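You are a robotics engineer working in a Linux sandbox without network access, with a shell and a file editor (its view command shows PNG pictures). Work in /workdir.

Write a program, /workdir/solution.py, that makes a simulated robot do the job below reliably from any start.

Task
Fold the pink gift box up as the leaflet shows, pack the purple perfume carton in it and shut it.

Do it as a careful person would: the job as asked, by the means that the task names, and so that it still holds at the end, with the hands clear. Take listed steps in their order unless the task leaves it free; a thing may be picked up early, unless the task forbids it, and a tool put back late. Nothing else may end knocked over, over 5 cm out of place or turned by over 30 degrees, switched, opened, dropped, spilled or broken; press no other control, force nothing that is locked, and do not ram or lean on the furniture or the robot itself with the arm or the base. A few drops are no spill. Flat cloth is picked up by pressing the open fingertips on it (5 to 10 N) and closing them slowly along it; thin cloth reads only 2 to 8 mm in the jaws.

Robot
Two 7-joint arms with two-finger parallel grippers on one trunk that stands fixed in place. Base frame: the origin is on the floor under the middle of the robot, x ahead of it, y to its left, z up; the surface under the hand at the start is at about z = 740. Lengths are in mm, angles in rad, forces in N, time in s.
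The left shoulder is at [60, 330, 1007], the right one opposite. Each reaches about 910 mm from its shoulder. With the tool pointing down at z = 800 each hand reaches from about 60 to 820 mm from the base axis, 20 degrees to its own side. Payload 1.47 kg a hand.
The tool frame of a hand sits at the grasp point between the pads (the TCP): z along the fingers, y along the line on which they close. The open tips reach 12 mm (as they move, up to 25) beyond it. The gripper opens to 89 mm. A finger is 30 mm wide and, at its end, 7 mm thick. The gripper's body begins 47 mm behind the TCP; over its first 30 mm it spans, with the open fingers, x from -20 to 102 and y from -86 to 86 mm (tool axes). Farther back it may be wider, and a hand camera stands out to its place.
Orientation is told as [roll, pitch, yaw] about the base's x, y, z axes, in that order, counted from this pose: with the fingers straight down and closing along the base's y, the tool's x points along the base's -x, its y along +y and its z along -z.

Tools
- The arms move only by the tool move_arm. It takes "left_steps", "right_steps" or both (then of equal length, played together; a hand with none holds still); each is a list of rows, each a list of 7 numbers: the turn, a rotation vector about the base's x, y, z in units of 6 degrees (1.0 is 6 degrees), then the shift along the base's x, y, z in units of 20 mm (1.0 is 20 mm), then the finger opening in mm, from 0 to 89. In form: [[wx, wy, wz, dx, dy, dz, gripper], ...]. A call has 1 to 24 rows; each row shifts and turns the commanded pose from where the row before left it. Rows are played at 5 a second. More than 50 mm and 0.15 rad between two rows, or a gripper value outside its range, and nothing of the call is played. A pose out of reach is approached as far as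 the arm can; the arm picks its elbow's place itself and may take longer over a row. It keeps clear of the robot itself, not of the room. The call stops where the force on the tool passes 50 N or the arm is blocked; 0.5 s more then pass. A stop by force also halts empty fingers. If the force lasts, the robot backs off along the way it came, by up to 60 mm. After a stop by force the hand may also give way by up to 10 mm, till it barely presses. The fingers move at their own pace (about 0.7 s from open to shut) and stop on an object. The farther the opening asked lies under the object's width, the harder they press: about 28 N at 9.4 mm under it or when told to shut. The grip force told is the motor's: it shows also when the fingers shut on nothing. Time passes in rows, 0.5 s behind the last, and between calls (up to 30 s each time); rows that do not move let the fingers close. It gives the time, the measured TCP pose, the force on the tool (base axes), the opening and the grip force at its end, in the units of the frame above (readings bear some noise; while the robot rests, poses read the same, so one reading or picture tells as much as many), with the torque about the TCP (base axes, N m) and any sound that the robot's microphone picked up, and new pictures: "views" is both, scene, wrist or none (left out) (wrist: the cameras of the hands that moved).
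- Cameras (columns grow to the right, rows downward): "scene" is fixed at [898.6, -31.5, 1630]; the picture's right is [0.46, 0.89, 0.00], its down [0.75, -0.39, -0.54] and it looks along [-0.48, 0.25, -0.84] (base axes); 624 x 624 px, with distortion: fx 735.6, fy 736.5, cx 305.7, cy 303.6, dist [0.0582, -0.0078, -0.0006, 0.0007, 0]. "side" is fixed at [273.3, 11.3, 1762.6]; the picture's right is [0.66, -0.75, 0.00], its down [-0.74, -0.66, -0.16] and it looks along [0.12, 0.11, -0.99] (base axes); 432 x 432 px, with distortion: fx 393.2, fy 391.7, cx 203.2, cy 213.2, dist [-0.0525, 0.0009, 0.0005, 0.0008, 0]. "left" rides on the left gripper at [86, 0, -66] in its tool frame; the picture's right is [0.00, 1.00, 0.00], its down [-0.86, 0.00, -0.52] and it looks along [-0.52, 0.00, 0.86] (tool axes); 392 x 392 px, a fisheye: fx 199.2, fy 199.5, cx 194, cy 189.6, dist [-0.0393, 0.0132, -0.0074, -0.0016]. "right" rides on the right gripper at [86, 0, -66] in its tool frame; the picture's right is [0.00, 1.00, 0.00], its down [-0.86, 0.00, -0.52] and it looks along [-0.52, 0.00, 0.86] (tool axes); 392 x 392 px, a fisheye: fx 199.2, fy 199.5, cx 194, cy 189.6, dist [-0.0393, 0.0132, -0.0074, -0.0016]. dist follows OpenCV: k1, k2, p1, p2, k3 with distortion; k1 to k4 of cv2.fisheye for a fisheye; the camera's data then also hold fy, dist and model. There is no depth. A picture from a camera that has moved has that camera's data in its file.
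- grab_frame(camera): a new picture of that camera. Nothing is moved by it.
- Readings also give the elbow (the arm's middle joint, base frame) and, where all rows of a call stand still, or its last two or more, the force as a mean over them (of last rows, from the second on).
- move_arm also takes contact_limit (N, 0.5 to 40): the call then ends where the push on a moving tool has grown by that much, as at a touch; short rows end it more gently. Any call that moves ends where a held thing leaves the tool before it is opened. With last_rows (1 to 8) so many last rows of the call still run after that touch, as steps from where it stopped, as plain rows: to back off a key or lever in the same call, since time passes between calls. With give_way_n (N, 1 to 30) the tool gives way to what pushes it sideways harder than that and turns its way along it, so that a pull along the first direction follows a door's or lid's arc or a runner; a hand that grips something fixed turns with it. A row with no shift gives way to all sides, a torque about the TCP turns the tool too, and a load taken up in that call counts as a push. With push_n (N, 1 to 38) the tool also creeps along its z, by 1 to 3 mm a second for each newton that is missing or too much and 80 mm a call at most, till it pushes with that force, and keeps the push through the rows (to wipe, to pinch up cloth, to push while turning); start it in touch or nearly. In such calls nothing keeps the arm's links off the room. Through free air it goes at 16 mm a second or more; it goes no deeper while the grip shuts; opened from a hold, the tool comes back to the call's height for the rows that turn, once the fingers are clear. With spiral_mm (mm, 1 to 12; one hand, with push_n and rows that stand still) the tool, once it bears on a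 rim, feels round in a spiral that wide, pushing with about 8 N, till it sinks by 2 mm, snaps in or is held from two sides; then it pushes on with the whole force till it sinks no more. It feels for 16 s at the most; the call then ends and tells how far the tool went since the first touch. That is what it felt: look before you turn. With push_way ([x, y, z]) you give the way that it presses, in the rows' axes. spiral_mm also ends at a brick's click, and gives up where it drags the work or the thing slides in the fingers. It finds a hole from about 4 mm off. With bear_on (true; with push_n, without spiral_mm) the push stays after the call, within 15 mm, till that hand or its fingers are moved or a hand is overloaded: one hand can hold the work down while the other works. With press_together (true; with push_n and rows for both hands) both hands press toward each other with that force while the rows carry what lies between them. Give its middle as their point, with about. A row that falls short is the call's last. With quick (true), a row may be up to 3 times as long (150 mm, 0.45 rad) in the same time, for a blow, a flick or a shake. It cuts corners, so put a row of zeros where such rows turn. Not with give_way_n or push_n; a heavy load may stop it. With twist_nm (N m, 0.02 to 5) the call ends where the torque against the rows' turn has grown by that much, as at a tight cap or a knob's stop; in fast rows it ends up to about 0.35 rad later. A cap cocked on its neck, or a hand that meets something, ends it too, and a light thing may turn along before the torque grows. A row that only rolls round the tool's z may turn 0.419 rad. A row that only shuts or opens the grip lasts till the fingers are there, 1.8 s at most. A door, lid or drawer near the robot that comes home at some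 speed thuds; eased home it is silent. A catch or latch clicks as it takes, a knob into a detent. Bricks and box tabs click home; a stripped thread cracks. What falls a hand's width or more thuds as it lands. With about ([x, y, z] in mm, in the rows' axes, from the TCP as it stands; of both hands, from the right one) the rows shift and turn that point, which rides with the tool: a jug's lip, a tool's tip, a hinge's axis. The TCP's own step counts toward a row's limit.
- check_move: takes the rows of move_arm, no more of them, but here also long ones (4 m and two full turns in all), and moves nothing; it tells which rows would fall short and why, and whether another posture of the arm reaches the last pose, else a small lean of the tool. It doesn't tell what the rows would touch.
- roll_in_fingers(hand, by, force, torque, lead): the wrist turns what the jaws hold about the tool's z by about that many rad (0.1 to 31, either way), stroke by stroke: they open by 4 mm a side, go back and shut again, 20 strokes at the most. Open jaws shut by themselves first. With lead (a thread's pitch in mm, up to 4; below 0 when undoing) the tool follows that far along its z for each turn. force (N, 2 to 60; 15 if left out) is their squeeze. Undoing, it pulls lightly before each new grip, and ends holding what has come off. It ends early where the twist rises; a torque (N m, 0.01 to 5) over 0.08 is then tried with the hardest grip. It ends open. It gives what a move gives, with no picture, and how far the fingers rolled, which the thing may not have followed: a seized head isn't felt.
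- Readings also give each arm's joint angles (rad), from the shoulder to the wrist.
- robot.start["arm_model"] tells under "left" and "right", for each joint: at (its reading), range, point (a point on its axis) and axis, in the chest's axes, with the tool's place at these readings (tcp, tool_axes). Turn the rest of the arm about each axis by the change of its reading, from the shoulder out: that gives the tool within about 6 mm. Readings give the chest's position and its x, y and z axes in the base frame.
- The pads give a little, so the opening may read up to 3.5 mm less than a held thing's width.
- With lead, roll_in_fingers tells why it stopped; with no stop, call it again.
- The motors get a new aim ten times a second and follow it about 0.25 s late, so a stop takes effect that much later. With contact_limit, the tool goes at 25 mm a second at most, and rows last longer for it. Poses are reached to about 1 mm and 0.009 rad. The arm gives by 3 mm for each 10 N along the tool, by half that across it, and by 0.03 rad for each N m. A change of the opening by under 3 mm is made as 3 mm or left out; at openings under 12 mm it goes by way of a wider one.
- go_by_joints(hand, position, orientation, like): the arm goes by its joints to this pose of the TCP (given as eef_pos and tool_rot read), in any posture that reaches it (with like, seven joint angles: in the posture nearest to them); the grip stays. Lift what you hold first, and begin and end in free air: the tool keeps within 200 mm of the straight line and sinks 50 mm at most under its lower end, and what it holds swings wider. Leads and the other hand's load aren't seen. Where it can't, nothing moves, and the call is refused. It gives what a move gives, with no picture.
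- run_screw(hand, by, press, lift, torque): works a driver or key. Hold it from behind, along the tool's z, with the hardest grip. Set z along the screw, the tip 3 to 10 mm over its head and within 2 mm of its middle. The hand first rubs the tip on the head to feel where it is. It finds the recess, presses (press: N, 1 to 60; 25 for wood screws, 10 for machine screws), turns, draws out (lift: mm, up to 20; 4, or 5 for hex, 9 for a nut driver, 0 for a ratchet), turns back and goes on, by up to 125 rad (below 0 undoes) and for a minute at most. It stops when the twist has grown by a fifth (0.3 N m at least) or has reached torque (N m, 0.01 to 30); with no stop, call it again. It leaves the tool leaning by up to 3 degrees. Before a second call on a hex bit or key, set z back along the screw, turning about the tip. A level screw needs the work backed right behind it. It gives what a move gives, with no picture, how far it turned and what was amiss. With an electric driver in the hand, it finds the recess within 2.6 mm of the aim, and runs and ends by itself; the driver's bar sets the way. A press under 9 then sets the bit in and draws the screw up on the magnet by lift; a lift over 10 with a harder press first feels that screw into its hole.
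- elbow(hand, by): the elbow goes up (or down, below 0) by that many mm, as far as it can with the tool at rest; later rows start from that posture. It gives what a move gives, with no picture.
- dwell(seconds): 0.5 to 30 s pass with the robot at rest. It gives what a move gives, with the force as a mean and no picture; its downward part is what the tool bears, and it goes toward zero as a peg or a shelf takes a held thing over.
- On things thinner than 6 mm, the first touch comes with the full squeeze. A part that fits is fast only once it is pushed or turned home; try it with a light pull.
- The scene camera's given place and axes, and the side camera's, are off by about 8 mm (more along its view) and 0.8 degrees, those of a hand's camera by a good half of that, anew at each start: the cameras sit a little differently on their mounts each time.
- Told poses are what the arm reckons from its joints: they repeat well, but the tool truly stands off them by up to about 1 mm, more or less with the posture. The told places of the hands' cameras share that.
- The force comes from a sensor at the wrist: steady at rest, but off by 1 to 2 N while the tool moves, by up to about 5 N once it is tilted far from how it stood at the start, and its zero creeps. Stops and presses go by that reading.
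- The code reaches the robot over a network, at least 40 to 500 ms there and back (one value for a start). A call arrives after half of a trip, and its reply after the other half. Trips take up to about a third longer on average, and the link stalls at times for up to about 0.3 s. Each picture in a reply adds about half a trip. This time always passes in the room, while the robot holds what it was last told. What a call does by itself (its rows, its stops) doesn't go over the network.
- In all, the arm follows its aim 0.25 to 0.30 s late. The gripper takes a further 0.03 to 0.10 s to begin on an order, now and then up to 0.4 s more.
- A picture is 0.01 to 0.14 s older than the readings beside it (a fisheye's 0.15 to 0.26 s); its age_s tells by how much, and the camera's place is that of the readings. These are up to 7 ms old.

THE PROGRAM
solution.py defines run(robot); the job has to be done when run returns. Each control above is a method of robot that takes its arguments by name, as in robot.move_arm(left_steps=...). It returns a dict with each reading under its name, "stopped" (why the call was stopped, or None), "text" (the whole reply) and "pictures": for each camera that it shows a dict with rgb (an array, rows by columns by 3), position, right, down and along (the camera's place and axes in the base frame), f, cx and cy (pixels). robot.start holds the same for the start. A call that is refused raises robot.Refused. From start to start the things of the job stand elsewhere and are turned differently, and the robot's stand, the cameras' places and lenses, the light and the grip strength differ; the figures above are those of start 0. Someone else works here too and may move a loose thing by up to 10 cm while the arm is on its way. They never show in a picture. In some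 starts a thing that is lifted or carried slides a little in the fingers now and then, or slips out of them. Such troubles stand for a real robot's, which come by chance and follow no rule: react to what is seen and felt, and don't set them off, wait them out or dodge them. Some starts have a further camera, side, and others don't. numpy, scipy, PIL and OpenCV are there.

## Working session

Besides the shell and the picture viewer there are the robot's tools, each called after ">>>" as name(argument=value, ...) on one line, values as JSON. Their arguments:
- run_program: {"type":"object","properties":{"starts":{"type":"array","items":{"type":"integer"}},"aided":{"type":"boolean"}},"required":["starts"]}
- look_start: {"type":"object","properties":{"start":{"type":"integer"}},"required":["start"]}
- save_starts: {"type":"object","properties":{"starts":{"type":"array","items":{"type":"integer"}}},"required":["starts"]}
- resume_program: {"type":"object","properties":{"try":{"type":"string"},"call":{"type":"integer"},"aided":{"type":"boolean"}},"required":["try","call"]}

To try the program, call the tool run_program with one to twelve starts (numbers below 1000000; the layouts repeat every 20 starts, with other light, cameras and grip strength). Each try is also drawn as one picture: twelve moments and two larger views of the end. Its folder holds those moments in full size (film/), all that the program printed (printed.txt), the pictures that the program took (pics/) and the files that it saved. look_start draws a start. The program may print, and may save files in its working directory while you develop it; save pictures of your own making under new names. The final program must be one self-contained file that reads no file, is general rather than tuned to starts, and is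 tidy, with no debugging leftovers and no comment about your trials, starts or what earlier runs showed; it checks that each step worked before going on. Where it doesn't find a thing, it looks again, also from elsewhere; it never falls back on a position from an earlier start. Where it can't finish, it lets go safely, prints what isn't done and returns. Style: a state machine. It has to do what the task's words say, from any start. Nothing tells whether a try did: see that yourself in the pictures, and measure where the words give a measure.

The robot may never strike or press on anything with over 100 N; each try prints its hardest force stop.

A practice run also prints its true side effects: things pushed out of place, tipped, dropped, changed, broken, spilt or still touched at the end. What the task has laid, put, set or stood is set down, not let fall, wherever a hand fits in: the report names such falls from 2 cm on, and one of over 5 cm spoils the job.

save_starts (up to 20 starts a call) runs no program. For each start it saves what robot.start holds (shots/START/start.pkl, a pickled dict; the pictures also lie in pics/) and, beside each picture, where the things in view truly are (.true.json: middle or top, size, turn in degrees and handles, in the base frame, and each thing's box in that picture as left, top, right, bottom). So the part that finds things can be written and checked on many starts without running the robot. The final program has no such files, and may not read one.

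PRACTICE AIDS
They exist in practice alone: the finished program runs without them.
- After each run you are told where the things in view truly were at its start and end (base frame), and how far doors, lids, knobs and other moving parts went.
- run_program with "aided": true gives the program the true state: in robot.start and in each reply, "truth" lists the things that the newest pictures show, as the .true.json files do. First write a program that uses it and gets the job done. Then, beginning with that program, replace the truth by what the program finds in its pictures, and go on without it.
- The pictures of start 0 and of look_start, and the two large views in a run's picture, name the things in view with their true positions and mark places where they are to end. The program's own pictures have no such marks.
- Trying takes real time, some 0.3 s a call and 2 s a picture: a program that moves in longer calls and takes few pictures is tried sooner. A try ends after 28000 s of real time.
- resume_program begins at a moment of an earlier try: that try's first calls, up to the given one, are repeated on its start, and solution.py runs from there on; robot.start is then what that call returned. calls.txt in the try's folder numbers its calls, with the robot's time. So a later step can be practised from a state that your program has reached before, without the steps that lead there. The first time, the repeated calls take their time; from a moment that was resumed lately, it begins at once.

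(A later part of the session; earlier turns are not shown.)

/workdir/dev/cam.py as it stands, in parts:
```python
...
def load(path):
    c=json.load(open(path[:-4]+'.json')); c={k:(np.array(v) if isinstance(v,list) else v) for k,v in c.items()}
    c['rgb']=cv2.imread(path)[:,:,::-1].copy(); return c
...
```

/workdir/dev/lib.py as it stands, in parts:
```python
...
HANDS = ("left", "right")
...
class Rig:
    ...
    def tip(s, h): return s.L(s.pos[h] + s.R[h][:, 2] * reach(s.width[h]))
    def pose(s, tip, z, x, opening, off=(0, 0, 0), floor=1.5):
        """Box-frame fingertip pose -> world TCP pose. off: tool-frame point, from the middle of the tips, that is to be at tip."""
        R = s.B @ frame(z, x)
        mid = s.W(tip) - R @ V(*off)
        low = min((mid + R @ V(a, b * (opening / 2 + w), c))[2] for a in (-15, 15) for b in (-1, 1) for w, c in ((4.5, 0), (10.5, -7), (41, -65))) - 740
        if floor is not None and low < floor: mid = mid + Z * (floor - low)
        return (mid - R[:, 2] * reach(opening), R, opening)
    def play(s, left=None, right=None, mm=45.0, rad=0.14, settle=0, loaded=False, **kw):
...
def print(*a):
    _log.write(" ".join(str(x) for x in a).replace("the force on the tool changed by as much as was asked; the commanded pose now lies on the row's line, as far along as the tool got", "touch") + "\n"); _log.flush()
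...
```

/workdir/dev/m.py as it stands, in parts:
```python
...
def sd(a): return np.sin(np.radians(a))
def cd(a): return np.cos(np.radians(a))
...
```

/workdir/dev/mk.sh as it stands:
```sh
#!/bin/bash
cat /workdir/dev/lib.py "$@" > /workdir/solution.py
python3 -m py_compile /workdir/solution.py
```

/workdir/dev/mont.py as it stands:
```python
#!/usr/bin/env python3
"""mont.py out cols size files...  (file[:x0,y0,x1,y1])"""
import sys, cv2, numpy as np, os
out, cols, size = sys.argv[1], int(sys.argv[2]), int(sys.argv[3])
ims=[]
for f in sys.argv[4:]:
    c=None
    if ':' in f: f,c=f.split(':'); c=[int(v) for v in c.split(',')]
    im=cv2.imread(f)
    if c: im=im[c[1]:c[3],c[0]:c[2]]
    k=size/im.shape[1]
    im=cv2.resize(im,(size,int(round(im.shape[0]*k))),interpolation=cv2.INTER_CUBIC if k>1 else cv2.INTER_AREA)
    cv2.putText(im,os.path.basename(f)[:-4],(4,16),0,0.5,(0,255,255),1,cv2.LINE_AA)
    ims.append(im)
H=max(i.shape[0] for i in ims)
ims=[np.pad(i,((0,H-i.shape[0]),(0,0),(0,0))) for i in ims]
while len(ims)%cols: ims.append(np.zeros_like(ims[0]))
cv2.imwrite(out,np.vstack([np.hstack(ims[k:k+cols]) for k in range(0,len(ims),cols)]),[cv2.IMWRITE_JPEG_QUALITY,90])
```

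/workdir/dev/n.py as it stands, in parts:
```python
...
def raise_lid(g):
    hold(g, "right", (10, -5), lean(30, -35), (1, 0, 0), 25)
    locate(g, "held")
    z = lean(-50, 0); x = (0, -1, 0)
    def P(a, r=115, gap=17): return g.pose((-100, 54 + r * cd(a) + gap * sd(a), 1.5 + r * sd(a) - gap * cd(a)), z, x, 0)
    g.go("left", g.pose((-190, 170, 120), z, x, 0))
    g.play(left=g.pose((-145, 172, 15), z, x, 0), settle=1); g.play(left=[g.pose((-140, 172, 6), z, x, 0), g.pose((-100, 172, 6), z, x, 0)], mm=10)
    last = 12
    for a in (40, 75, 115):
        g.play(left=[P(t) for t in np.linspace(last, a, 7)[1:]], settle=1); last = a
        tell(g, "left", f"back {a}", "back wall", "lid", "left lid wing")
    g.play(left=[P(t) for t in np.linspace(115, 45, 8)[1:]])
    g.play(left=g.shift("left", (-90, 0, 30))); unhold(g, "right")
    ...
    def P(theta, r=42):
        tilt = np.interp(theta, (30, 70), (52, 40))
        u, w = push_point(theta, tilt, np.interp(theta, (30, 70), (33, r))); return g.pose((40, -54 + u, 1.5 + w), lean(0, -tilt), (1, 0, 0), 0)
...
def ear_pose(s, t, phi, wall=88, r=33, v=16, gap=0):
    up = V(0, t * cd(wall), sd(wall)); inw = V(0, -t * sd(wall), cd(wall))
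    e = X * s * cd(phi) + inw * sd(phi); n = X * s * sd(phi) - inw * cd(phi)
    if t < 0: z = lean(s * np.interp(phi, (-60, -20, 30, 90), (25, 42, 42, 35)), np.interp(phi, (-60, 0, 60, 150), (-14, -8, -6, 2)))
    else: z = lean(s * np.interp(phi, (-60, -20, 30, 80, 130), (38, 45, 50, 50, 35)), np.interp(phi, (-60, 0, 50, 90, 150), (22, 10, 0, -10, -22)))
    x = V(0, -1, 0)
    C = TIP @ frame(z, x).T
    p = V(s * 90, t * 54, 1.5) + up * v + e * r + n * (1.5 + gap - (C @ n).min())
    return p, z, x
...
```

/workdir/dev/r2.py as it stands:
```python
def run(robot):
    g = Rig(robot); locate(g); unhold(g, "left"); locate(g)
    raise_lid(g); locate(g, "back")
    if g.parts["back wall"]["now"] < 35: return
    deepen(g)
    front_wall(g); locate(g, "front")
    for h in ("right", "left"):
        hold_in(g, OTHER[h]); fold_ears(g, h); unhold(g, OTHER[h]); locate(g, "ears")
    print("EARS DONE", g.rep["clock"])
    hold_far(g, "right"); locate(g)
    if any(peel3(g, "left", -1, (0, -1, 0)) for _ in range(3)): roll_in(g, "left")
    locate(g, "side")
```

```bash
cd /workdir && python3 dev/mont.py /tmp/m.png 3 420 runs/035_start3/film/0[23]*.png runs/036_start3/film/07*.png; python3 - <<'E'
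import json
for r,n in (('035','100_left'),('036','100_left'),('036','088_right')):
    import glob
    f=sorted(glob.glob(f'/workdir/runs/{r}_start3/pics/*left.json'))[2]
    print(f, json.load(open(f)))
E
```

```text
/workdir/runs/035_start3/pics/098_left.json {'position': [528.1, 229.6, 860.8], 'right': [-0.0074, 0.6435, -0.7654], 'down': [0.8498, 0.4075, 0.3342], 'along': [0.527, -0.648, -0.5498], 'f': 199.2, 'cx': 194.0, 'cy': 189.6, 'fy': 199.5, 'dist': [-0.0393, 0.0132, -0.0074, -0.0016], 'model': 'fisheye', 'age_s': 0.193}
/workdir/runs/036_start3/pics/100_left.json {'position': [542.8, 228.3, 827.2], 'right': [-0.0109, 0.6441, -0.7649], 'down': [0.8492, 0.4099, 0.3331], 'along': [0.5281, -0.6458, -0.5514], 'f': 199.2, 'cx': 194.0, 'cy': 189.6, 'fy': 199.5, 'dist': [-0.0393, 0.0132, -0.0074, -0.0016], 'model': 'fisheye', 'age_s': 0.186}
/workdir/runs/036_start3/pics/100_left.json {'position': [542.8, 228.3, 827.2], 'right': [-0.0109, 0.6441, -0.7649], 'down': [0.8492, 0.4099, 0.3331], 'along': [0.5281, -0.6458, -0.5514], 'f': 199.2, 'cx': 194.0, 'cy': 189.6, 'fy': 199.5, 'dist': [-0.0393, 0.0132, -0.0074, -0.0016], 'model': 'fisheye', 'age_s': 0.186}
```

View /tmp/m.png

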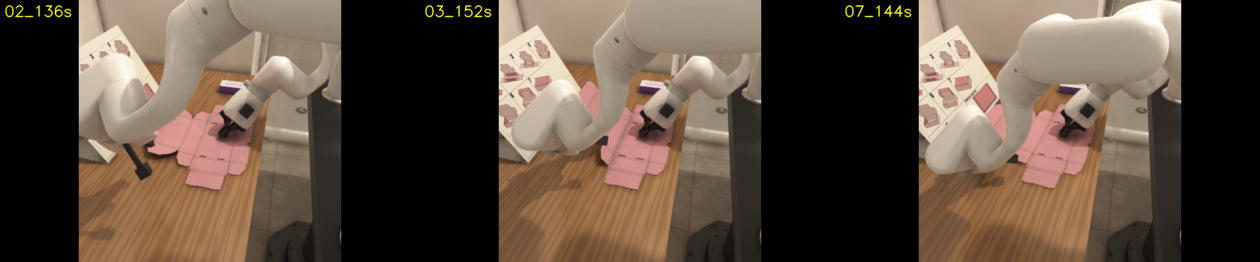

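```bash
cd /workdir && cat >> dev/lib.py <<'E'
_trace = open("trace.txt", "w")
_take3 = Rig.take
def _take4(s, rep):
    r = _take3(s, rep)
    if "left_eef_pos" in rep and hasattr(s, "o"):
        _trace.write(f"{rep['clock']:.1f} " + " ".join(f"{h[0]} {s.tip(h)} F{s.B.T @ s.F[h]} q{np.degrees(s.q[h]).round().astype(int)}" for h in HANDS) + (" STOP" if rep.get("stopped") else "") + "\n"); _trace.flush()
    return r
Rig.take = _take4
E
sed -i 's/; unhold(g, "left"); locate(g)$//' dev/r2.py && dev/mk.sh dev/m.py dev/n.py dev/r2.py; head -3 dev/r2.py
```

```text
def run(robot):
    g = Rig(robot); locate(g)
    raise_lid(g); locate(g, "back")
```

>>> resume_program(try="023_start3", call=55, aided=true)

```text
start 3: the program ran to its end; ended at 168 s after 37 calls; force stops 0; side effects: none; picture: runs/037_start3/film.png
truly, at the start (base frame, mm): pink gift box middle [475.0, 142.0, 741.0], turned -97.0 degrees; purple perfume carton middle [557.0, -112.0, 758.0], turned 21.0 degrees; pink gift box inside top [479.0, 142.0, 743.0], turned -97.0 degrees; pink gift box right inner wall middle [452.0, -36.0, 741.0], turned to 0.0 degrees (shut 90.0, open 0.0); pink gift box right wall top middle [456.0, -7.0, 741.0], turned to 0.0 degrees (shut 90.0, open 0.0); pink gift box right back ear middle [539.0, 19.0, 741.0], turned to 0.0 degrees (shut 90.0, open 0.0); pink gift box right outer wall middle [460.0, 23.0, 741.0], turned to -0.0 degrees (shut 90.0, open 0.0); pink gift box right lid wing middle [622.0, 21.0, 741.0], turned to 0.0 degrees (shut 90.0, open 0.0); pink gift box right front ear middle [382.0, 40.0, 741.0], turned to -0.0 degrees (shut 90.0, open 0.0); pink gift box left front ear middle [411.0, 265.0, 741.0], turned to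 -0.0 degrees (shut 90.0, open 0.0); pink gift box front wall middle [396.0, 152.0, 741.0], turned to 0.0 degrees (shut 90.0, open 0.0); pink gift box left outer wall middle [491.0, 261.0, 741.0], turned to -0.0 degrees (shut 90.0, open 0.0); pink gift box back wall middle [555.0, 132.0, 741.0], turned to -0.0 degrees (shut 90.0, open 0.0); pink gift box left wall top middle [494.0, 291.0, 741.0], turned to 0.0 degrees (shut 90.0, open 0.0); pink gift box left inner wall middle [498.0, 320.0, 741.0], turned to 0.0 degrees (shut 90.0, open 0.0); pink gift box lid middle [633.0, 122.0, 741.0], turned to -0.0 degrees (shut 90.0, open 0.0)
truly, at the end (base frame, mm): pink gift box middle [464.0, 52.0, 741.0], turned -96.0 degrees; purple perfume carton middle [466.0, -264.0, 758.0], turned 0.0 degrees; pink gift box inside top [468.0, 51.0, 743.0], turned -96.0 degrees; pink gift box left lid wing middle [630.0, 135.0, 772.0], turned to 20.6 degrees (shut 90.0, open 0.0); pink gift box left back ear middle [554.0, 156.0, 747.0], turned to 0.3 degrees (shut 90.0, open 0.0); pink gift box left inner wall middle [483.0, 230.0, 742.0], turned to -0.0 degrees (shut 90.0, open 0.0); pink gift box left wall top middle [480.0, 201.0, 742.0], turned to -0.0 degrees (shut 90.0, open 0.0); pink gift box left outer wall middle [477.0, 171.0, 742.0], turned to 0.2 degrees (shut 90.0, open 0.0); pink gift box right inner wall middle [445.0, -126.0, 742.0], turned to -0.0 degrees (shut 90.0, open 0.0); pink gift box right wall top middle [449.0, -97.0, 742.0], turned to -0.0 degrees (shut 90.0, open 0.0); pink gift box right outer wall middle [452.0, -67.0, 742.0], turned to 0.4 degrees (shut 90.0, open 0.0); pink gift box right front ear middle [374.0, -53.0, 742.0], turned to 0.0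 degrees (shut 90.0, open 0.0); pink gift box lid middle [620.0, 35.0, 765.0], turned to 0.1 degrees (shut 90.0, open 0.0); pink gift box left front ear middle [397.0, 173.0, 742.0], turned to 0.0 degrees (shut 90.0, open 0.0); pink gift box back wall middle [544.0, 43.0, 747.0], turned to 12.7 degrees (shut 90.0, open 0.0); pink gift box right back ear middle [530.0, -69.0, 747.0], turned to 0.4 degrees (shut 90.0, open 0.0)
truly, parts that move: pink gift box right inner wall turns from 90 (shut) to 0 (open) degrees: 0 at the start, 0 to 0 on the way, -0 at the end; pink gift box right wall top turns from 90 (shut) to 0 (open) degrees: 0 at the start, 0 to 0 on the way, -0 at the end; pink gift box right back ear turns from 90 (shut) to 0 (open) degrees: 0 at the start, 0 to 0.4 on the way, 0.4 at the end; pink gift box right outer wall turns from 90 (shut) to 0 (open) degrees: -0 at the start, -0 to 1 on the way, 0.4 at the end; pink gift box right lid wing turns from 90 (shut) to 0 (open) degrees: 0 at the start, 0 to 0.1 on the way, 0.1 at the end; pink gift box right front ear turns from 90 (shut) to 0 (open) degrees: -0 at the start, -0 to -0 on the way, 0 at the end; pink gift box left front ear turns from 90 (shut) to 0 (open) degrees: -0 at the start, -0 to -0 on the way, 0 at the end; pink gift box front wall turns from 90 (shut) to 0 (open) degrees: 0 at the start, 0 to 0.6 on the way, 0.6 at the end
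```

```bash
cd /workdir && dev/lg | cut -c1-220
```

```text
/workdir/runs/037_start3/
  >  FW=1 LOW=1 ROW=1 box (array([465.,  60.,   1.]), -89.0, 0)
hold           t=125 R tip[10.5 -5.9  8.8] F[-0.7 -1.7 27.2] w0.0
  > held BW=10 FW=1 LOW=1 ROW=1 box (array([0., 0., 1.]), -89.0, 0)
   OFF left 12.4 0.018
   OFF left 12.2 0.02
back 40    [-89.1 147.5  60.1] F [-1.4  1.2 -2.3] w 0.0 [24.1, 0.5, 45.9]
back 75    [-99.6  99.5 108.4] F [-0.2  1.4 -0.9] w 0.0 [12.7, None, 20.6]
back 115   [-99.7  21.3 112.4] F [-0.3  1.4 -0.9] w 0.0 [12.7, 0.1, 20.6]
  > back BW=13 LLW=21 box (array([ 8. , -1.1,  1. ]), -96.0, 0)
```

```bash
cd /workdir && cut -c1-200 runs/037_start3/trace.txt | sed -n 4,26p; diff <(sed -n '1,/^D = V/p' runs/035_start3/solution.py) <(sed -n '1,/^D = V/p' runs/036_start3/solution.py)
```

```text
121.2 l [-213.5  -55.3  200.7] F[0.2 0.3 0.2] q[  18  -23   -8  140   -3   63 -167] r [ 9.9 -4.9 36. ] F[ 0.4  0.1 -0.2] q[-79 -35 129 127 139  16  10]
122.7 l [-213.4  -55.3  200.7] F[0.2 0.2 0.1] q[  18  -23   -8  140   -3   63 -167] r [ 9.9 -5.  14.4] F[ 0.2 -0.1 -0.2] q[-78 -40 129 126 143  18  10]
124.9 l [-213.5  -55.6  200.9] F[0.3 0.3 0.3] q[  18  -23   -8  140   -3   63 -167] r [10.5 -5.9  8.8] F[-0.7 -1.7 27.2] q[-77 -42 127 127 147  21   8]
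130.8 l [-204.5   37.6  163.7] F[0.2 0.5 0. ] q[  5   4  -6 120  20  66 -38] r [10.5 -5.9  8.8] F[-0.6 -2.1 27.7] q[-77 -42 127 127 147  21   8]
136.3 l [-194.6  134.4  130.6] F[-0.2  1.2 -0.7] q[  4  27 -16 100  48  76  91] r [10.5 -5.9  8.8] F[-0.9 -2.1 27.4] q[-77 -42 127 127 147  21   8]
138.7 l [-191.3  173.   118.7] F[-0.3  1.3 -0.7] q[  3  35 -18  95  61  79 140] r [10.5 -5.9  8.8] F[-1.4 -1.6 26.4] q[-77 -42 127 127 147  21   8]
139.5 l [-190.9  172.5  118.6] F[-0.5  1.2 -0.6] q[  3  35 -18  95  61  79 140] r [10.5 -5.9  8.8] F[-0.9 -1.9 27.1] q[-77 -42 127 127 147  21   8]
140.4 l [-190.9  172.6  118.7] F[-0.5  1.3 -0.7] q[  3  35 -18  95  61  79 140] r [10.5 -5.8  8.8] F[-0.8 -2.  27. ] q[-77 -42 127 127 147  21   8]
141.8 l [-144.8  172.1   14.4] F[-0.3  1.4 -0.7] q[  5  45 -13  96  67  69 133] r [10.5 -5.8  8.8] F[-0.8 -2.  26.7] q[-77 -42 127 127 147  21   8]
143.7 l [-111.4  177.     8.5] F[-10.9   8.1  -0.1] q[  9  45 -13  96  69  66 134] r [14.6 -7.2  8.5] F[ 3.9 -5.3 27.4] q[-76 -42 127 127 146  20   9]
144.5 l [-111.3  177.     8.6] F[-10.8   8.2  -0.1] q[  9  45 -13  96  69  66 134] r [14.6 -7.3  8.5] F[ 4.3 -5.3 27.6] q[-76 -42 127 127 146  20   9]
146.5 l [-89.  147.4  60.1] F[-1.4  1.3 -2.4] q[ 11  36 -13 103  67  67 137] r [16.3 -8.   8.8] F[ 6.6 -6.5 28.2] q[-76 -42 127 128 146  20   9]
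147.4 l [-89.1 147.5  60.1] F[-1.4  1.2 -2.3] q[ 11  36 -13 103  67  67 137] r [16.3 -7.9  8.8] F[ 6.7 -6.7 28.3] q[-76 -42 127 128 146  20   9]
149.7 l [-99.6  99.5 108.4] F[-0.2  1.4 -0.9] q[ 12  22 -15 116  65  66 138] r [16.3 -7.9  8.8] F[ 6.1 -7.  28.6] q[-76 -42 127 128 146  20   9]
151.9 l [-99.7  21.3 112.4] F[-0.3  1.4 -0.9] q[ 14   9 -15 133  65  61 135] r [16.3 -7.9  8.8] F[ 6.2 -6.7 28.5] q[-76 -42 127 128 146  20   9]
154.8 l [-101.   147.    70.3] F[-0.3  1.4 -0.9] q[ 12  34 -15 105  67  67 137] r [16.2 -7.8  8.8] F[ 5.8 -6.9 28.5] q[-76 -42 127 128 146  20   9]
156.2 l [-191.4  147.2  100.9] F[-0.4  1.7 -0.7] q[  4  32 -19 102  61  76 136] r [16.2 -7.8  8.8] F[ 6.3 -7.  28.6] q[-76 -42 127 128 146  20   9]
157.7 l [-191.8  147.6   99.7] F[-0.6  1.5 -1.2] q[  4  32 -19 102  61  76 136] r [ 69.6 -78.9 102.1] F[-0.  -0.2 -0.2] q[-35 -15  89 143 149   4  -8]
158.5 l [-191.6  147.6  100. ] F[-0.5  1.6 -1. ] q[  4  32 -19 102  61  76 136] r [ 68.5 -79.6 102.5] F[ 0.2 -0.  -0.4] q[-35 -15  89 142 149   4  -8]
159.4 l [-191.6  147.6  100. ] F[-0.4  1.5 -1. ] q[  4  32 -19 102  61  76 136] r [ 68.5 -79.7 102.5] F[ 0.1 -0.  -0.4] q[-35 -15  89 142 149   4  -8]
164.9 l [-191.8  147.6  100. ] F[-0.4  1.3 -1. ] q[  4  32 -19 102  61  76 136] r [159.4 -68.  169.5] F[ 0.1 -0.1  0.1] q[ -39  -34   53  147   69   65 -136]
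167.9 l [-191.8  147.7  100. ] F[-0.3  1.2 -0.8] q[  4  32 -19 102  61  76 136] r [220.  -58.4 200.5] F[ 0.   0.1 -0.1] q[ -29  -24   49  133   20   65 -172]
```

```bash
cd /workdir && python3 - <<'E'
s=open('dev/n.py').read()
s=s.replace('''    def P(a, r=115, gap=17): return g.pose((-100, 54 + r * cd(a) + gap * sd(a), 1.5 + r * sd(a) - gap * cd(a)), z, x, 0)
    g.go("left", g.pose((-190, 170, 120), z, x, 0))
    g.play(left=g.pose((-145, 172, 15), z, x, 0), settle=1); g.play(left=[g.pose((-140, 172, 6), z, x, 0), g.pose((-100, 172, 6), z, x, 0)], mm=10)
    last = 12
    for a in (40, 75, 115):''','''    def P(a, r=172, gap=17): return g.pose((-62, 54 + r * cd(a) + gap * sd(a), 1.5 + r * sd(a) - gap * cd(a)), z, x, 0)
    g.go("left", g.pose((-160, 228, 120), z, x, 0))
    g.play(left=g.pose((-112, 228, 15), z, x, 0), settle=1); g.play(left=[g.pose((-105, 228, 6), z, x, 0), g.pose((-72, 228, 6), z, x, 0), P(13)], mm=10)
    last = 13
    for a in (40, 75, 118):''').replace('''"back wall", "lid", "left lid wing")
    g.play(left=[P(t) for t in np.linspace(115, 45, 8)[1:]])''','''"back wall", "lid", "left lid wing", "tuck")
    g.play(left=[P(t) for t in np.linspace(115, 40, 8)[1:]])''')
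s=s.replace("(22, 10, 0, -10, -22)))","(20, 10, 0, -10, -17)))")
open('dev/n.py','w').write(s)
E
dev/mk.sh dev/m.py dev/n.py dev/r2.py
```

```text
(no output)
```

>>> resume_program(try="023_start3", call=55, aided=true)

```text
start 3: the program ran to its end; ended at 490 s after 273 calls; force stops 0; side effects: none; picture: runs/038_start3/film.png
truly, at the start (base frame, mm): pink gift box middle [475.0, 142.0, 741.0], turned -97.0 degrees; purple perfume carton middle [557.0, -112.0, 758.0], turned 21.0 degrees; pink gift box inside top [479.0, 142.0, 743.0], turned -97.0 degrees; pink gift box right inner wall middle [452.0, -36.0, 741.0], turned to 0.0 degrees (shut 90.0, open 0.0); pink gift box right wall top middle [456.0, -7.0, 741.0], turned to 0.0 degrees (shut 90.0, open 0.0); pink gift box right back ear middle [539.0, 19.0, 741.0], turned to 0.0 degrees (shut 90.0, open 0.0); pink gift box right outer wall middle [460.0, 23.0, 741.0], turned to -0.0 degrees (shut 90.0, open 0.0); pink gift box right lid wing middle [622.0, 21.0, 741.0], turned to 0.0 degrees (shut 90.0, open 0.0); pink gift box right front ear middle [382.0, 40.0, 741.0], turned to -0.0 degrees (shut 90.0, open 0.0); pink gift box left front ear middle [411.0, 265.0, 741.0], turned to -0.0 degrees (shut 90.0, open 0.0); pink gift box front wall middle [396.0, 152.0, 741.0], turned to 0.0 degrees (shut 90.0, open 0.0); pink gift box left outer wall middle [491.0, 261.0, 741.0], turned to -0.0 degrees (shut 90.0, open 0.0); pink gift box back wall middle [555.0, 132.0, 741.0], turned to -0.0 degrees (shut 90.0, open 0.0); pink gift box left wall top middle [494.0, 291.0, 741.0], turned to 0.0 degrees (shut 90.0, open 0.0); pink gift box left inner wall middle [498.0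, 320.0, 741.0], turned to 0.0 degrees (shut 90.0, open 0.0); pink gift box lid middle [633.0, 122.0, 741.0], turned to -0.0 degrees (shut 90.0, open 0.0)
truly, at the end (base frame, mm): pink gift box middle [519.0, 105.0, 741.0], turned -83.0 degrees; purple perfume carton middle [466.0, -264.0, 758.0], turned 0.0 degrees; pink gift box inside top [522.0, 105.0, 743.0], turned -83.0 degrees; pink gift box right lid wing middle [589.0, 11.0, 848.0], turned to 0.1 degrees (shut 90.0, open 0.0); pink gift box right front ear middle [498.0, 7.0, 768.0], turned to 78.4 degrees (shut 90.0, open 0.0); pink gift box left inner wall middle [497.0, 278.0, 762.0], turned to 26.5 degrees (shut 90.0, open 0.0); pink gift box left lid wing middle [564.0, 212.0, 848.0], turned to -1.2 degrees (shut 90.0, open 0.0); pink gift box tuck flap middle [580.0, 112.0, 922.0], turned to 0.2 degrees (shut 90.0, open 0.0); pink gift box right inner wall middle [541.0, -73.0, 742.0], turned to -0.0 degrees (shut 90.0, open 0.0); pink gift box right wall top middle [537.0, -44.0, 742.0], turned to -0.0 degrees (shut 90.0, open 0.0); pink gift box right back ear middle [562.0, 15.0, 767.0], turned to 78.3 degrees (shut 90.0, open 0.0); pink gift box right outer wall middle [533.0, -14.0, 742.0], turned to 0.0 degrees (shut 90.0, open 0.0); pink gift box left wall top middle [500.0, 253.0, 747.0], turned to 0.3 degrees (shut 90.0, open 0.0); pink gift box left front ear middle [471.0, 201.0, 768.0], turned to 60.0 degrees (shut 90.0, open 0.0); pink gift box lid middle [576.0, 112.0, 847.0], turned to -1.3 degrees (shut 90.0, open 0.0); pink gift box left outer wall middle [504.0, 224.0, 744.0], turned to 5.9 degrees (shut 90.0, open 0.0)
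truly, parts that move: pink gift box right inner wall turns from 90 (shut) to 0 (open) degrees: 0 at the start, 0 to 0 on the way, -0 at the end; pink gift box right wall top turns from 90 (shut) to 0 (open) degrees: 0 at the start, 0 to 0 on the way, -0 at the end; pink gift box right back ear turns from 90 (shut) to 0 (open) degrees: 0 at the start, -40.5 to 149.6 on the way, 78.3 at the end; pink gift box right outer wall turns from 90 (shut) to 0 (open) degrees: -0 at the start, -0 to 1 on the way, 0 at the end; pink gift box right lid wing turns from 90 (shut) to 0 (open) degrees: 0 at the start, 0 to 0.1 on the way, 0.1 at the end; pink gift box right front ear turns from 90 (shut) to 0 (open) degrees: -0 at the start, -57.7 to 152.1 on the way, 78.4 at the end; pink gift box left front ear turns from 90 (shut) to 0 (open) degrees: -0 at the start, -57.7 to 148.8 on the way, 60 at the end; pink gift box front wall turns from 90 (shut) to 0 (open) degrees: 0 at the start, 0 to 154.6 on the way, 86.8 at the end
```

```bash
cd /workdir && dev/lg | cut -c1-200
```

```text
/workdir/runs/038_start3/
  >  FW=1 LOW=1 ROW=1 box (array([465.,  60.,   1.]), -89.0, 0)
hold           t=125 R tip[10.8 -5.6  8.9] F[ 0.1 -1.6 27.3] w0.0
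  > held BW=10 FW=1 LOW=1 ROW=1 box (array([0., 0., 1.]), -89.0, 0)
back 40    [-61.6 197.1  99. ] F [-1.   2.2 -2. ] w 0.0 [37.2, 9.1, 0.0, None]
back 75    [-61.5 114.6 163.2] F [-0.6  2.6 -1.4] w 0.0 [68.7, 10.0, 0.0, None]
back 118   [-62.4 -11.6 161.5] F [-0.3  2.5 -0.8] w 0.0 [111.1, 9.1, 0.0, None]
  > back BW=51 LOW=1 lid=1 ROW=1 TF=1 box (array([ 2., -2.,  1.]), -89.0, 0)
pinch          t=171 L tip[-61.9 146.6 113.8] F[0.7 1.3 0. ] w3.1
  > moved BW=82 FW=1 LFE=1 LOW=1 lid=6 TF=1 box (array([-0., -7.,  2.]), -90.0, 0)
  > 140 BW=135 FW=1 LBE=-1 LFE=1 lid=6 TF=-1 box (array([-2., -3.,  1.]), -90.0, 0)
[  1.   -2.3 -10.3 160.6 103.   58.3 -35.1]
  > taken BW=139 FW=1 LBE=-5 LFE=1 lid=2 RBE=-5 TF=-1 box (array([-1., -2.,  1.]), -90.0, 0)
               t=192 L tip[-62.2 -59.1  95.4] F[-1.3 -0.5  1.7] w3.1 R tip[30.  20.3 34.3] F[0.8 2.6 3.3] w0.0
   OFF right 9.8 0.017
  > 158 BW=142 FW=1 LBE=-11 LFE=1 lid=2 RBE=-11 box (array([-2., -5.,  1.]), -90.0, 0)
               t=195 L tip[-64.6 -72.3  77.2] F[-1.   1.6 -1.3] w36.0 R tip[29.5 16.7 31. ] F[ 1.9  2.6 10.3] w0.0
  > pressed BW=151 FW=1 LBE=-37 LFE=1 lid=2 RBE=-37 box (array([-2., -5.,  1.]), -90.0, 0)
               t=199 L tip[-64.5 -72.4  77.4] F[-1.1  1.6 -1.3] w36.0 R tip[28.5 16.7 22.5] F[ 1.2  1.6 26.3] w0.0
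repinched      t=202 L tip[-61.7 -64.4  87.2] F[-3.3 -2.  -5.4] w3.1 R tip[30.6 16.1 23.8] F[-1.6  2.4 14.8] w0.0
   OFF right 22.9 0.024
  > upright BW=88 FW=1 LBE=-17 LFE=1 lid=1 RBE=-17 box (array([1., 5., 5.]), -90.0, 2)
  > tipped BW=76 FW=1 LBE=-17 LFE=1 lid=-1 RFE=1 ROW=1 box (array([ 1.,  5., 19.]), -90.0, 14)
tipped         t=225 L tip[-61.7 127.2 127.7] F[ 0.4  1.2 -1.2] w2.9 R tip[  39.6 -148.    39.7] F[ 0.6 -0.1 -0.1] w0.0
{'pink gift box': (array([ 1.,  5., 19.]), 14), 'front wall': (array([ -0., -73.,  39.]), None)}
  > laid BW=85 FW=1 LBE=-16 LFE=1 RBE=-16 RFE=1 ROW=1 box (array([ 0.,  1., 13.]), -89.0, 12)
   OFF left 4.3 0.005
hold           t=244 L tip[-22.1  15.3   3.2] F[ 0.7 -1.2 26.5] w0.0 R tip[ 40.3 -88.3   5.8] F[ 0.3 -0.4 -5. ] w0.0
  > pressed BW=82 FW=28 LBE=-16 LFE=1 LOW=1 RBE=-16 RFE=1 ROW=1 box (array([0., 8., 1.]), -87.0, 0)
front 70   [ 39.8 -78.1  38.1] F [ 1.7 -3.2 -2.2] w 0.0 [65.5]
front 100  [ 39.6 -53.4  43.6] F [ 1.2 -4.1 -2.7] w 0.0 [97.1]
front 130  [ 39.5 -30.7  36.6] F [ 1.6 -4.4  0.2] w 0.0 [126.4]
   OFF right 7.2 0.006
front 156  [ 38.8 -19.7  27.6] F [ 5.5 -9.1  8.9] w 0.0 [143.7]
pressed    [ 38.7 -15.3  20.5] F [ 7.1 -5.6 30. ] w 0.0 [154.6, -57.7]
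  > front LBE=-16 LFE=-28 RBE=-16 RFE=-28 box (array([-1.1, -0.9,  1. ]), -87.0, 0)
hold           t=292 L tip[-12.8  -4.1   2.7] F[-2.7 -0.5 22.7] w0.0
ear 0      [123.1  71.4  16.2] F [ 0.2  0.9 -0.6] w 0.0 [4.0, 81.5]
ear 45     [123.6  41.2  18.1] F [ 1.   1.3 -0.6] w 0.0 [44.9, 88.5]
ear 100    [90.6 21.  18.8] F [ 1.8  0.8 -0.4] w 0.0 [97.6, 88.0]
ear 155    [65.4 25.8 18.1] F [ 1.1 -0.5 -0.2] w 0.0 [149.6, 80.0]
ear 0      [123.5 -71.2  16.7] F [ 0.1 -0.   0.1] w 0.0 [-0.5, 87.6]
ear 45     [123.5 -41.1  18. ] F [ 0.5 -0.5 -0.6] w 0.0 [45.1, 87.9]
ear 100    [ 93.3 -20.9  19. ] F [ 1.9  0.  -0.8] w 0.0 [98.4, 87.5]
ear 155    [ 66.1 -25.4  18.9] F [ 0.9  0.7 -0.1] w 0.0 [152.1, 82.5]
  > ears LBE=-16 LFE=-28 RBE=78 RFE=79 box (array([-0.1, -1. ,  1. ]), -87.0, 0)
hold           t=366 R tip[13.  -4.2  2.6] F[ 3.2 -4.1 25.4] w0.0
ear 0      [-122.7   71.3   16.6] F [-0.3  1.6 -0.2] w 0.0 [2.6, 80.0]
ear 45     [-123.3   41.9   17.7] F [-1.1  2.4 -1. ] w 0.0 [44.0, 88.2]
ear 100    [-90.8  20.2  19.1] F [-2.   1.4  0. ] w 0.0 [98.1, 87.7]
ear 155    [-66.1  26.6  18.5] F [-1.4  0.5 -0.7] w 0.0 [150.9, 80.6]
ear 0      [-123.4  -70.6   17.4] F [-0.9  0.7 -0.9] w 0.0 [7.0, 81.4]
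ear 45     [-123.1  -42.1   17.7] F [-1.1  0.7  0. ] w 0.0 [46.2, 84.0]
ear 100    [-92.9 -20.3  18.8] F [-1.3  1.2 -0.6] w 0.0 [97.3, 84.4]
ear 155    [-67.4 -25.3  19. ] F [-0.6  1.7 -0.2] w 0.0 [148.7, 81.4]
  > ears LBE=78 LFE=77 RBE=78 RFE=78 box (array([ 1.9, -1.1,  1. ]), -87.0, 0)
EARS DONE 402.6
hold           t=419 R tip[42.6 -2.9  7.8] F[ 2.6 -3.6 24.6] w0.0
  >  BW=79 FW=81 LBE=78 LFE=77 RBE=78 RFE=78 box (array([0., 0., 1.]), -87.0, 0)
p1 [-203.8    0.     0.6] [-6.5 -1.4  3. ]
peel 6 [-203.2   -0.     6.5] [-181.5    0.1    9.4] F [-8.   0.8  0.6] w 43.6 ABC [0.1, 3.0, 3.1] ears 77.3 78.2 walls 80.9 79.3 [0. 0. 1.]
peel 20 [-200.     0.1   19.1] [-178.3    0.2   21.9] F [-8.3  0.2  1.8] w 43.9 ABC [-0.0, 9.8, 10.0] ears 77.3 78.2 walls 80.9 79.3 [0. 0. 1.]
peel 40 [-189.7    0.1   36.5] [-168.1    0.2   39.3] F [-7.4 -1.3  4.4] w 43.6 ABC [-0.0, 14.4, 28.2] ears 77.3 78.2 walls 80.9 79.3 [0. 0. 1.]
peel 60 [-171.3    0.1   49.2] [-149.9    0.2   52.1] F [-4.  -1.1  5.5] w 43.2 ABC [-0.0, 9.4, 59.4] ears 77.3 78.2 walls 80.9 79.3 [0. 0. 1.]
peeled    [-197.3    0.1   44.1] F [0.6 0.3 0.2] w 42.4 ABC [0.0, -0.2, 26.5] ears 77.3 78.2 walls 80.9 79.3 [0. 0. 1.]
under     [-187.9   -0.5    6.1] F [-1.2  1.4 -0.7] w 0.0 ABC [3.3, 2.8, 32.0] ears 77.3 78.2 walls 80.9 79.3 [0. 0. 1.]
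up        [-103.9   -0.5   96.9] F [0.2 0.4 0.2] w 0.0 ABC [7.1, None, 26.6] ears 77.3 78.2 walls 80.9 79.3 [0. 0. 1.]
open      [-110.2    0.    92.1] F [0.6 0.3 0.5] w 43.9 ABC [7.1, -1.1, 26.6] ears 77.3 78.2 walls 80.9 79.3 [0. 0. 1.]
over 60   [-82.3  -0.   81.2] F [0.5 0.2 0.5] w 43.9 ABC [7.1, -1.1, None] ears 77.3 78.2 walls 80.9 79.3 [0. 0. 1.]
over 90   [-73.9   0.4  59.8] F [0.2 0.1 0.3] w 43.9 ABC [7.1, -1.1, 26.6] ears 77.3 78.2 walls 80.9 79.3 [0. 0. 1.]
   OFF left 5.3 0.015
over 120  [-79.6  -0.2  44. ] F [-2.1 -6.5 11.1] w 42.0 ABC [7.1, -1.1, 26.6] ears 74.9 73.6 walls 81.8 81.6 [0. 0. 1.]
   OFF left 16.3 0.043
over 145  [-93.    0.9  38.5] F [-13.1 -11.6  27.1] w 34.8 ABC [7.1, -1.1, 26.6] ears 61.7 59.4 walls 88.5 88.6 [0. 0. 1.]
   OFF left 5.9 0.007
pinch 22  [-87.8   2.7  21.6] F [-2.5 -0.9 10. ] w 25.9 ABC [1.4, 0.3, 26.5] ears 54.0 56.9 walls 92.2 92.2 [35.6 11.2  4. ]
    8.9
   OFF left 7.0 0.006
pinch 15  [-87.7   2.7  21.5] F [ 1.1 -1.5 13.9] w 25.6 ABC [1.4, 0.3, 26.5] ears 53.9 56.9 walls 92.3 92.3 [35.6 11.2  4. ]
    20.0
   OFF left 7.8 0.008
pinch 0   [-88.    2.9  21.5] F [ 2.4 -2.9 14.6] w 25.6 ABC [1.6, 0.3, 26.5] ears 53.8 56.8 walls 92.2 92.2 [35.6 11.2  4. ]
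    20.0
let go    [-89.7   0.6  14.4] F [0.5 0.1 0.3] w 25.6 ABC [5.9, 0.3, 26.5] ears 54.3 60.9 walls 87.7 88.6 [35.7 12.1  1. ]
  > side LFE=60 LIW=26 LLW=-1 LOW=6 lid=-1 RBE=78 RFE=78 box (array([34.7, 12.2,  1. ]), -83.0, 0)
```

```bash
cd /workdir; grep -n "" runs/038_start3/trace.txt | awk '$1+0>0' | awk -F'[: ]' '$2>402 && $2<462' | cut -c1-70; awk '$2>402 && $2<462' runs/038_start3/calls.txt | grep move_arm | tr '\n' ';'
```

```text
122:402.6 l [-220.6  -59.9  199.5] F[0.4 0.2 0.4] q[-32 -20  25 135   
123:408.6 l [-222.5  -58.7  199.4] F[0.4 0.2 0.3] q[-32 -20  25 135   
124:413.5 l [-222.5  -58.6  199.4] F[0.4 0.5 0.4] q[-32 -20  25 135   
125:414.9 l [-222.5  -58.8  199.5] F[0.3 0.1 0.5] q[-32 -20  25 135   
126:416.3 l [-222.5  -58.7  199.5] F[0.3 0.1 0.5] q[-32 -20  25 135   
127:418.6 l [-222.4  -59.1  199.7] F[ 0.2 -0.   0.5] q[-32 -20  25 135
128:421.3 l [-192.6   -0.1   63.2] F[0.1 0.3 0.2] q[-28   7  25 135   
129:422.7 l [-191.1   -0.2   10.9] F[0.  0.4 0.3] q[-26  15  23 136   
130:424.3 l [-191.7    0.4    3.8] F[0.1 0.7 2.3] q[-26  17  22 136   
131:428.2 l [-182.2    0.1    3.4] F[-6.5 -1.4  3. ] q[-22  16  20 136
132:429.6 l [-181.5    0.1    9.4] F[-8.   0.8  0.6] q[-22  15  20 136
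133:431.5 l [-178.3    0.2   21.9] F[-8.3  0.2  1.8] q[-22  13  21 136
134:433.5 l [-168.1    0.2   39.3] F[-7.4 -1.3  4.4] q[-19  10  19 136
135:435.6 l [-149.9    0.2   52.1] F[-4.  -1.1  5.5] q[ -7   8  10 135
136:438.4 l [-197.1    0.2   44.1] F[0.6 0.2 0.1] q[ -5   9   1 135  1
137:439.3 l [-197.3    0.1   44.1] F[0.6 0.3 0.2] q[ -5   9   1 135  1
138:441.5 l [-217.9    0.9   20.3] F[-0.1  1.  -0.4] q[-23  22   2 125
139:443.4 l [-187.9   -0.5    6.1] F[-1.2  1.4 -0.7] q[-21  23   4 128
140:448.3 l [-103.9   -0.5   96.9] F[0.2 0.4 0.2] q[ 88  51 -92 127  6
141:451.4 l [-110.2    0.    92.1] F[0.6 0.3 0.5] q[ 90  56 -92 126  6
142:453.6 l [-82.3  -0.   81.2] F[0.5 0.2 0.5] q[ 91  57 -89 125  63  
143:455.9 l [-73.9   0.4  59.8] F[0.2 0.1 0.3] q[ 90  58 -86 125  65  
144:458.1 l [-79.6  -0.2  44. ] F[-2.1 -6.5 11.1] q[ 89  59 -84 125  6
145:460.4 l [-93.    0.9  38.5] F[-13.1 -11.6  27.1] q[ 89  60 -83 126
236 402.6 s move_arm;240 408.6 s move_arm;241 413.5 s move_arm;242 414.9 s move_arm;243 416.3 s move_arm;244 418.6 s move_arm;248 421.3 s move_arm;249 422.7 s move_arm;250 424.3 s move_arm;251 428.2 s move_arm;252 429.6 s move_arm;256 431.5 s move_arm;260 433.5 s move_arm;264 435.6 s move_arm;268 438.4 s move_arm;269 439.3 s move_arm;273 441.5 s move_arm;274 443.4 s move_arm;278 448.3 s move_arm;282 451.4 s move_arm;286 453.6 s move_arm;290 455.9 s move_arm;294 458.1 s move_arm;298 460.4 s move_arm;
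```

```bash
cd /workdir && python3 - <<'E'
import json,glob
for s in range(20):
    T={}
    for f in glob.glob(f'shots/{s}/pics/*.true.json'):
        d=json.load(open(f)); d=d['things'] if isinstance(d,dict) else d
        for x in d: T[x['name']]=x
    o=[f"{s:2d}"]
    for n,x in T.items():
        if n.startswith('pink gift box '): continue
        o.append(f"{n[:9]} {[round(v) for v in x.get('centre',x.get('top',[]))][:2]} y{x.get('yaw')}" + (f" sz{[round(v) for v in x['size']]}" if 'size' in x and 'leaf' in n else ''))
    print(' | '.join(o), 'side' if glob.glob(f'shots/{s}/pics/*side.png') else '')
E
```

```text
 0 | pink gift [391, 222] y-70.0 | purple pe [378, -50] y-135.0 side
 1 | pink gift [429, 80] y27.0 | purple pe [372, -173] y172.0 | gift box  [738, 8] y-108.0 sz[420, 193, 265] side
 2 | pink gift [455, 133] y-44.0 | purple pe [473, -112] y38.0 | gift box  [857, 274] y-107.0 sz[420, 193, 265] side
 3 | pink gift [475, 142] y-97.0 | purple pe [557, -112] y21.0 side
 4 | pink gift [444, 110] y-45.0 | purple pe [497, -155] y174.0 side
 5 | pink gift [432, 45] y-81.0 | purple pe [492, -238] y-143.0 side
 6 | pink gift [421, 216] y-59.0 | purple pe [470, -132] y45.0 | gift box  [756, 103] y-107.0 sz[420, 193, 265] side
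 7 | pink gift [462, 150] y-96.0 | purple pe [602, -80] y-132.0 side
 8 | pink gift [437, 188] y-82.0 | purple pe [510, -57] y7.0 side
 9 | pink gift [402, 72] y-122.0 | purple pe [447, -282] y95.0 side
10 | pink gift [386, 130] y-98.0 | purple pe [412, -139] y-118.0 side
11 | pink gift [413, -12] y-79.0 | purple pe [567, -280] y107.0 side
12 | pink gift [496, 246] y-108.0 | purple pe [542, -98] y39.0 side
13 | pink gift [494, 101] y-73.0 | purple pe [555, -170] y-164.0 side
14 | pink gift [479, 66] y-34.0 | purple pe [460, -214] y6.0 side
15 | pink gift [364, -49] y-97.0 | purple pe [442, -322] y-57.0 side
16 | pink gift [376, 27] y-46.0 | purple pe [387, -323] y102.0 side
17 | pink gift [527, 14] y-68.0 | purple pe [532, -295] y-4.0 side
18 | pink gift [392, 183] y-118.0 | purple pe [505, -245] y-57.0 side
19 | pink gift [475, 153] y-106.0 | purple pe [490, -96] y-170.0 side
```

```bash
cd /workdir && python3 - <<'E'
import pickle,sys,numpy as np,cv2
sys.path.insert(0,'dev')
print(open('dev/cam.py').read()[:1500])
for s in range(20):
    d=pickle.load(open(f'shots/{s}/start.pkl','rb'))
    print(s,np.round(d['left_eef_pos']),np.round(d['right_eef_pos']),list(d['pictures']),np.round(d['pictures']['scene']['position']))
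E
```

```text
import numpy as np, cv2, json, pickle
def load(path):
    c=json.load(open(path[:-4]+'.json')); c={k:(np.array(v) if isinstance(v,list) else v) for k,v in c.items()}
    c['rgb']=cv2.imread(path)[:,:,::-1].copy(); return c
def project(c,P):
    d=np.asarray(P,float)-c['position']; x,y,z=d@c['right'],d@c['down'],d@c['along']; k=c['dist']
    if c['model']=='fisheye':
        r=np.hypot(x,y)+1e-9; t=np.arctan2(r,z); s=t*(1+k[0]*t**2+k[1]*t**4+k[2]*t**6+k[3]*t**8)/r; u,v=x*s,y*s
    else:
        a,b=x/z,y/z; r2=a*a+b*b; s=1+k[0]*r2+k[1]*r2**2+k[4]*r2**3
        u=a*s+2*k[2]*a*b+k[3]*(r2+2*a*a); v=b*s+k[2]*(r2+2*b*b)+2*k[3]*a*b
    return np.stack([c['f']*u+c['cx'],c['fy']*v+c['cy']],-1)
def topview(c,xr,yr,step,z=741.5):
    xs=np.arange(xr[1],xr[0],-step); ys=np.arange(yr[1],yr[0],-step)
    P=np.stack([*np.meshgrid(xs,ys,indexing='ij'),np.full((len(xs),len(ys)),z)],-1)
    uv=project(c,P).astype(np.float32)
    return cv2.remap(c['rgb'],uv[...,0],uv[...,1],cv2.INTER_LINEAR)

0 [ 423.  482. 1007.] [ 462.  -34. 1042.] ['scene', 'right', 'left', 'side'] [ 899.  -32. 1630.]
1 [ 431.  169. 1048.] [ 528. -212.  989.] ['scene', 'right', 'left', 'side'] [ -73. -251. 1483.]
2 [541. 323. 991.] [ 441. -141. 1057.] ['scene', 'right', 'left', 'side'] [  62. -322. 1529.]
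3 [ 408.  219. 1082.] [ 514.  -88. 1018.] ['scene', 'right', 'left', 'side'] [ 315.  755. 1337.]
4 [ 417.  200. 1084.] [ 439. -146. 1012.] ['scene', 'right', 'left', 'side'] [-143.  845. 1522.]
5 [ 442.  137. 1025.] [ 432. -167. 1056.] ['scene', 'right', 'left', 'side'] [ 140.  553. 1408.]
6 [508. 429. 998.] [547. -91. 999.] ['scene', 'right', 'left', 'side'] [  55. -212. 1570.]
7 [ 408.  219. 1059.] [457. -70. 980.] ['scene', 'right', 'left', 'side'] [ 136.  949. 1665.]
8 [ 387.  254. 1082.] [ 388.  -49. 1062.] ['scene', 'right', 'left', 'side'] [  41.  709. 1414.]
9 [ 436.  154. 1029.] [ 517. -242. 1008.] ['scene', 'right', 'left', 'side'] [ 350.  636. 1379.]
10 [ 463.  268. 1032.] [ 446. -124. 1056.] ['scene', 'right', 'left', 'side'] [ 168. 1014. 1545.]
11 [ 451.  102. 1029.] [ 373. -274. 1082.] ['scene', 'right', 'left', 'side'] [ 181.  516. 1413.]
12 [508. 431. 988.] [561. -29. 975.] ['scene', 'right', 'left', 'side'] [ 967.  501. 1584.]
13 [ 442.  255. 1003.] [ 440. -145. 1045.] ['scene', 'right', 'left', 'side'] [ 447.  856. 1751.]
14 [ 408.  219. 1084.] [ 435. -157. 1026.] ['scene', 'right', 'left', 'side'] [ 412.  600. 1452.]
15 [460.  53. 978.] [ 443. -310. 1005.] ['scene', 'right', 'left', 'side'] [  60.  548. 1395.]
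16 [438. 149. 999.] [ 542. -282. 1009.] ['scene', 'right', 'left', 'side'] [  -4.  854. 1528.]
17 [ 373.  120. 1077.] [ 481. -232. 1011.] ['scene', 'right', 'left', 'side'] [ 188.  477. 1512.]
18 [ 451.  270. 1010.] [ 372. -124. 1079.] ['scene', 'right', 'left', 'side'] [ 354.  732. 1376.]
19 [ 437.  307. 1043.] [ 388.  -52. 1055.] ['scene', 'right', 'left', 'side'] [ 232.  741. 1356.]
```

```bash
cd /workdir && ls shots/1/pics; python3 dev/mont.py /tmp/m.png 4 330 $(for c in scene left; do for s in 0 1 2 6; do ls shots/$s/pics/*$c.png; done; done)
```

```text
000_left.json
000_left.png
000_left.true.json
000_right.json
000_right.png
000_right.true.json
000_scene.json
000_scene.png
000_scene.true.json
000_side.json
000_side.png
000_side.true.json
```

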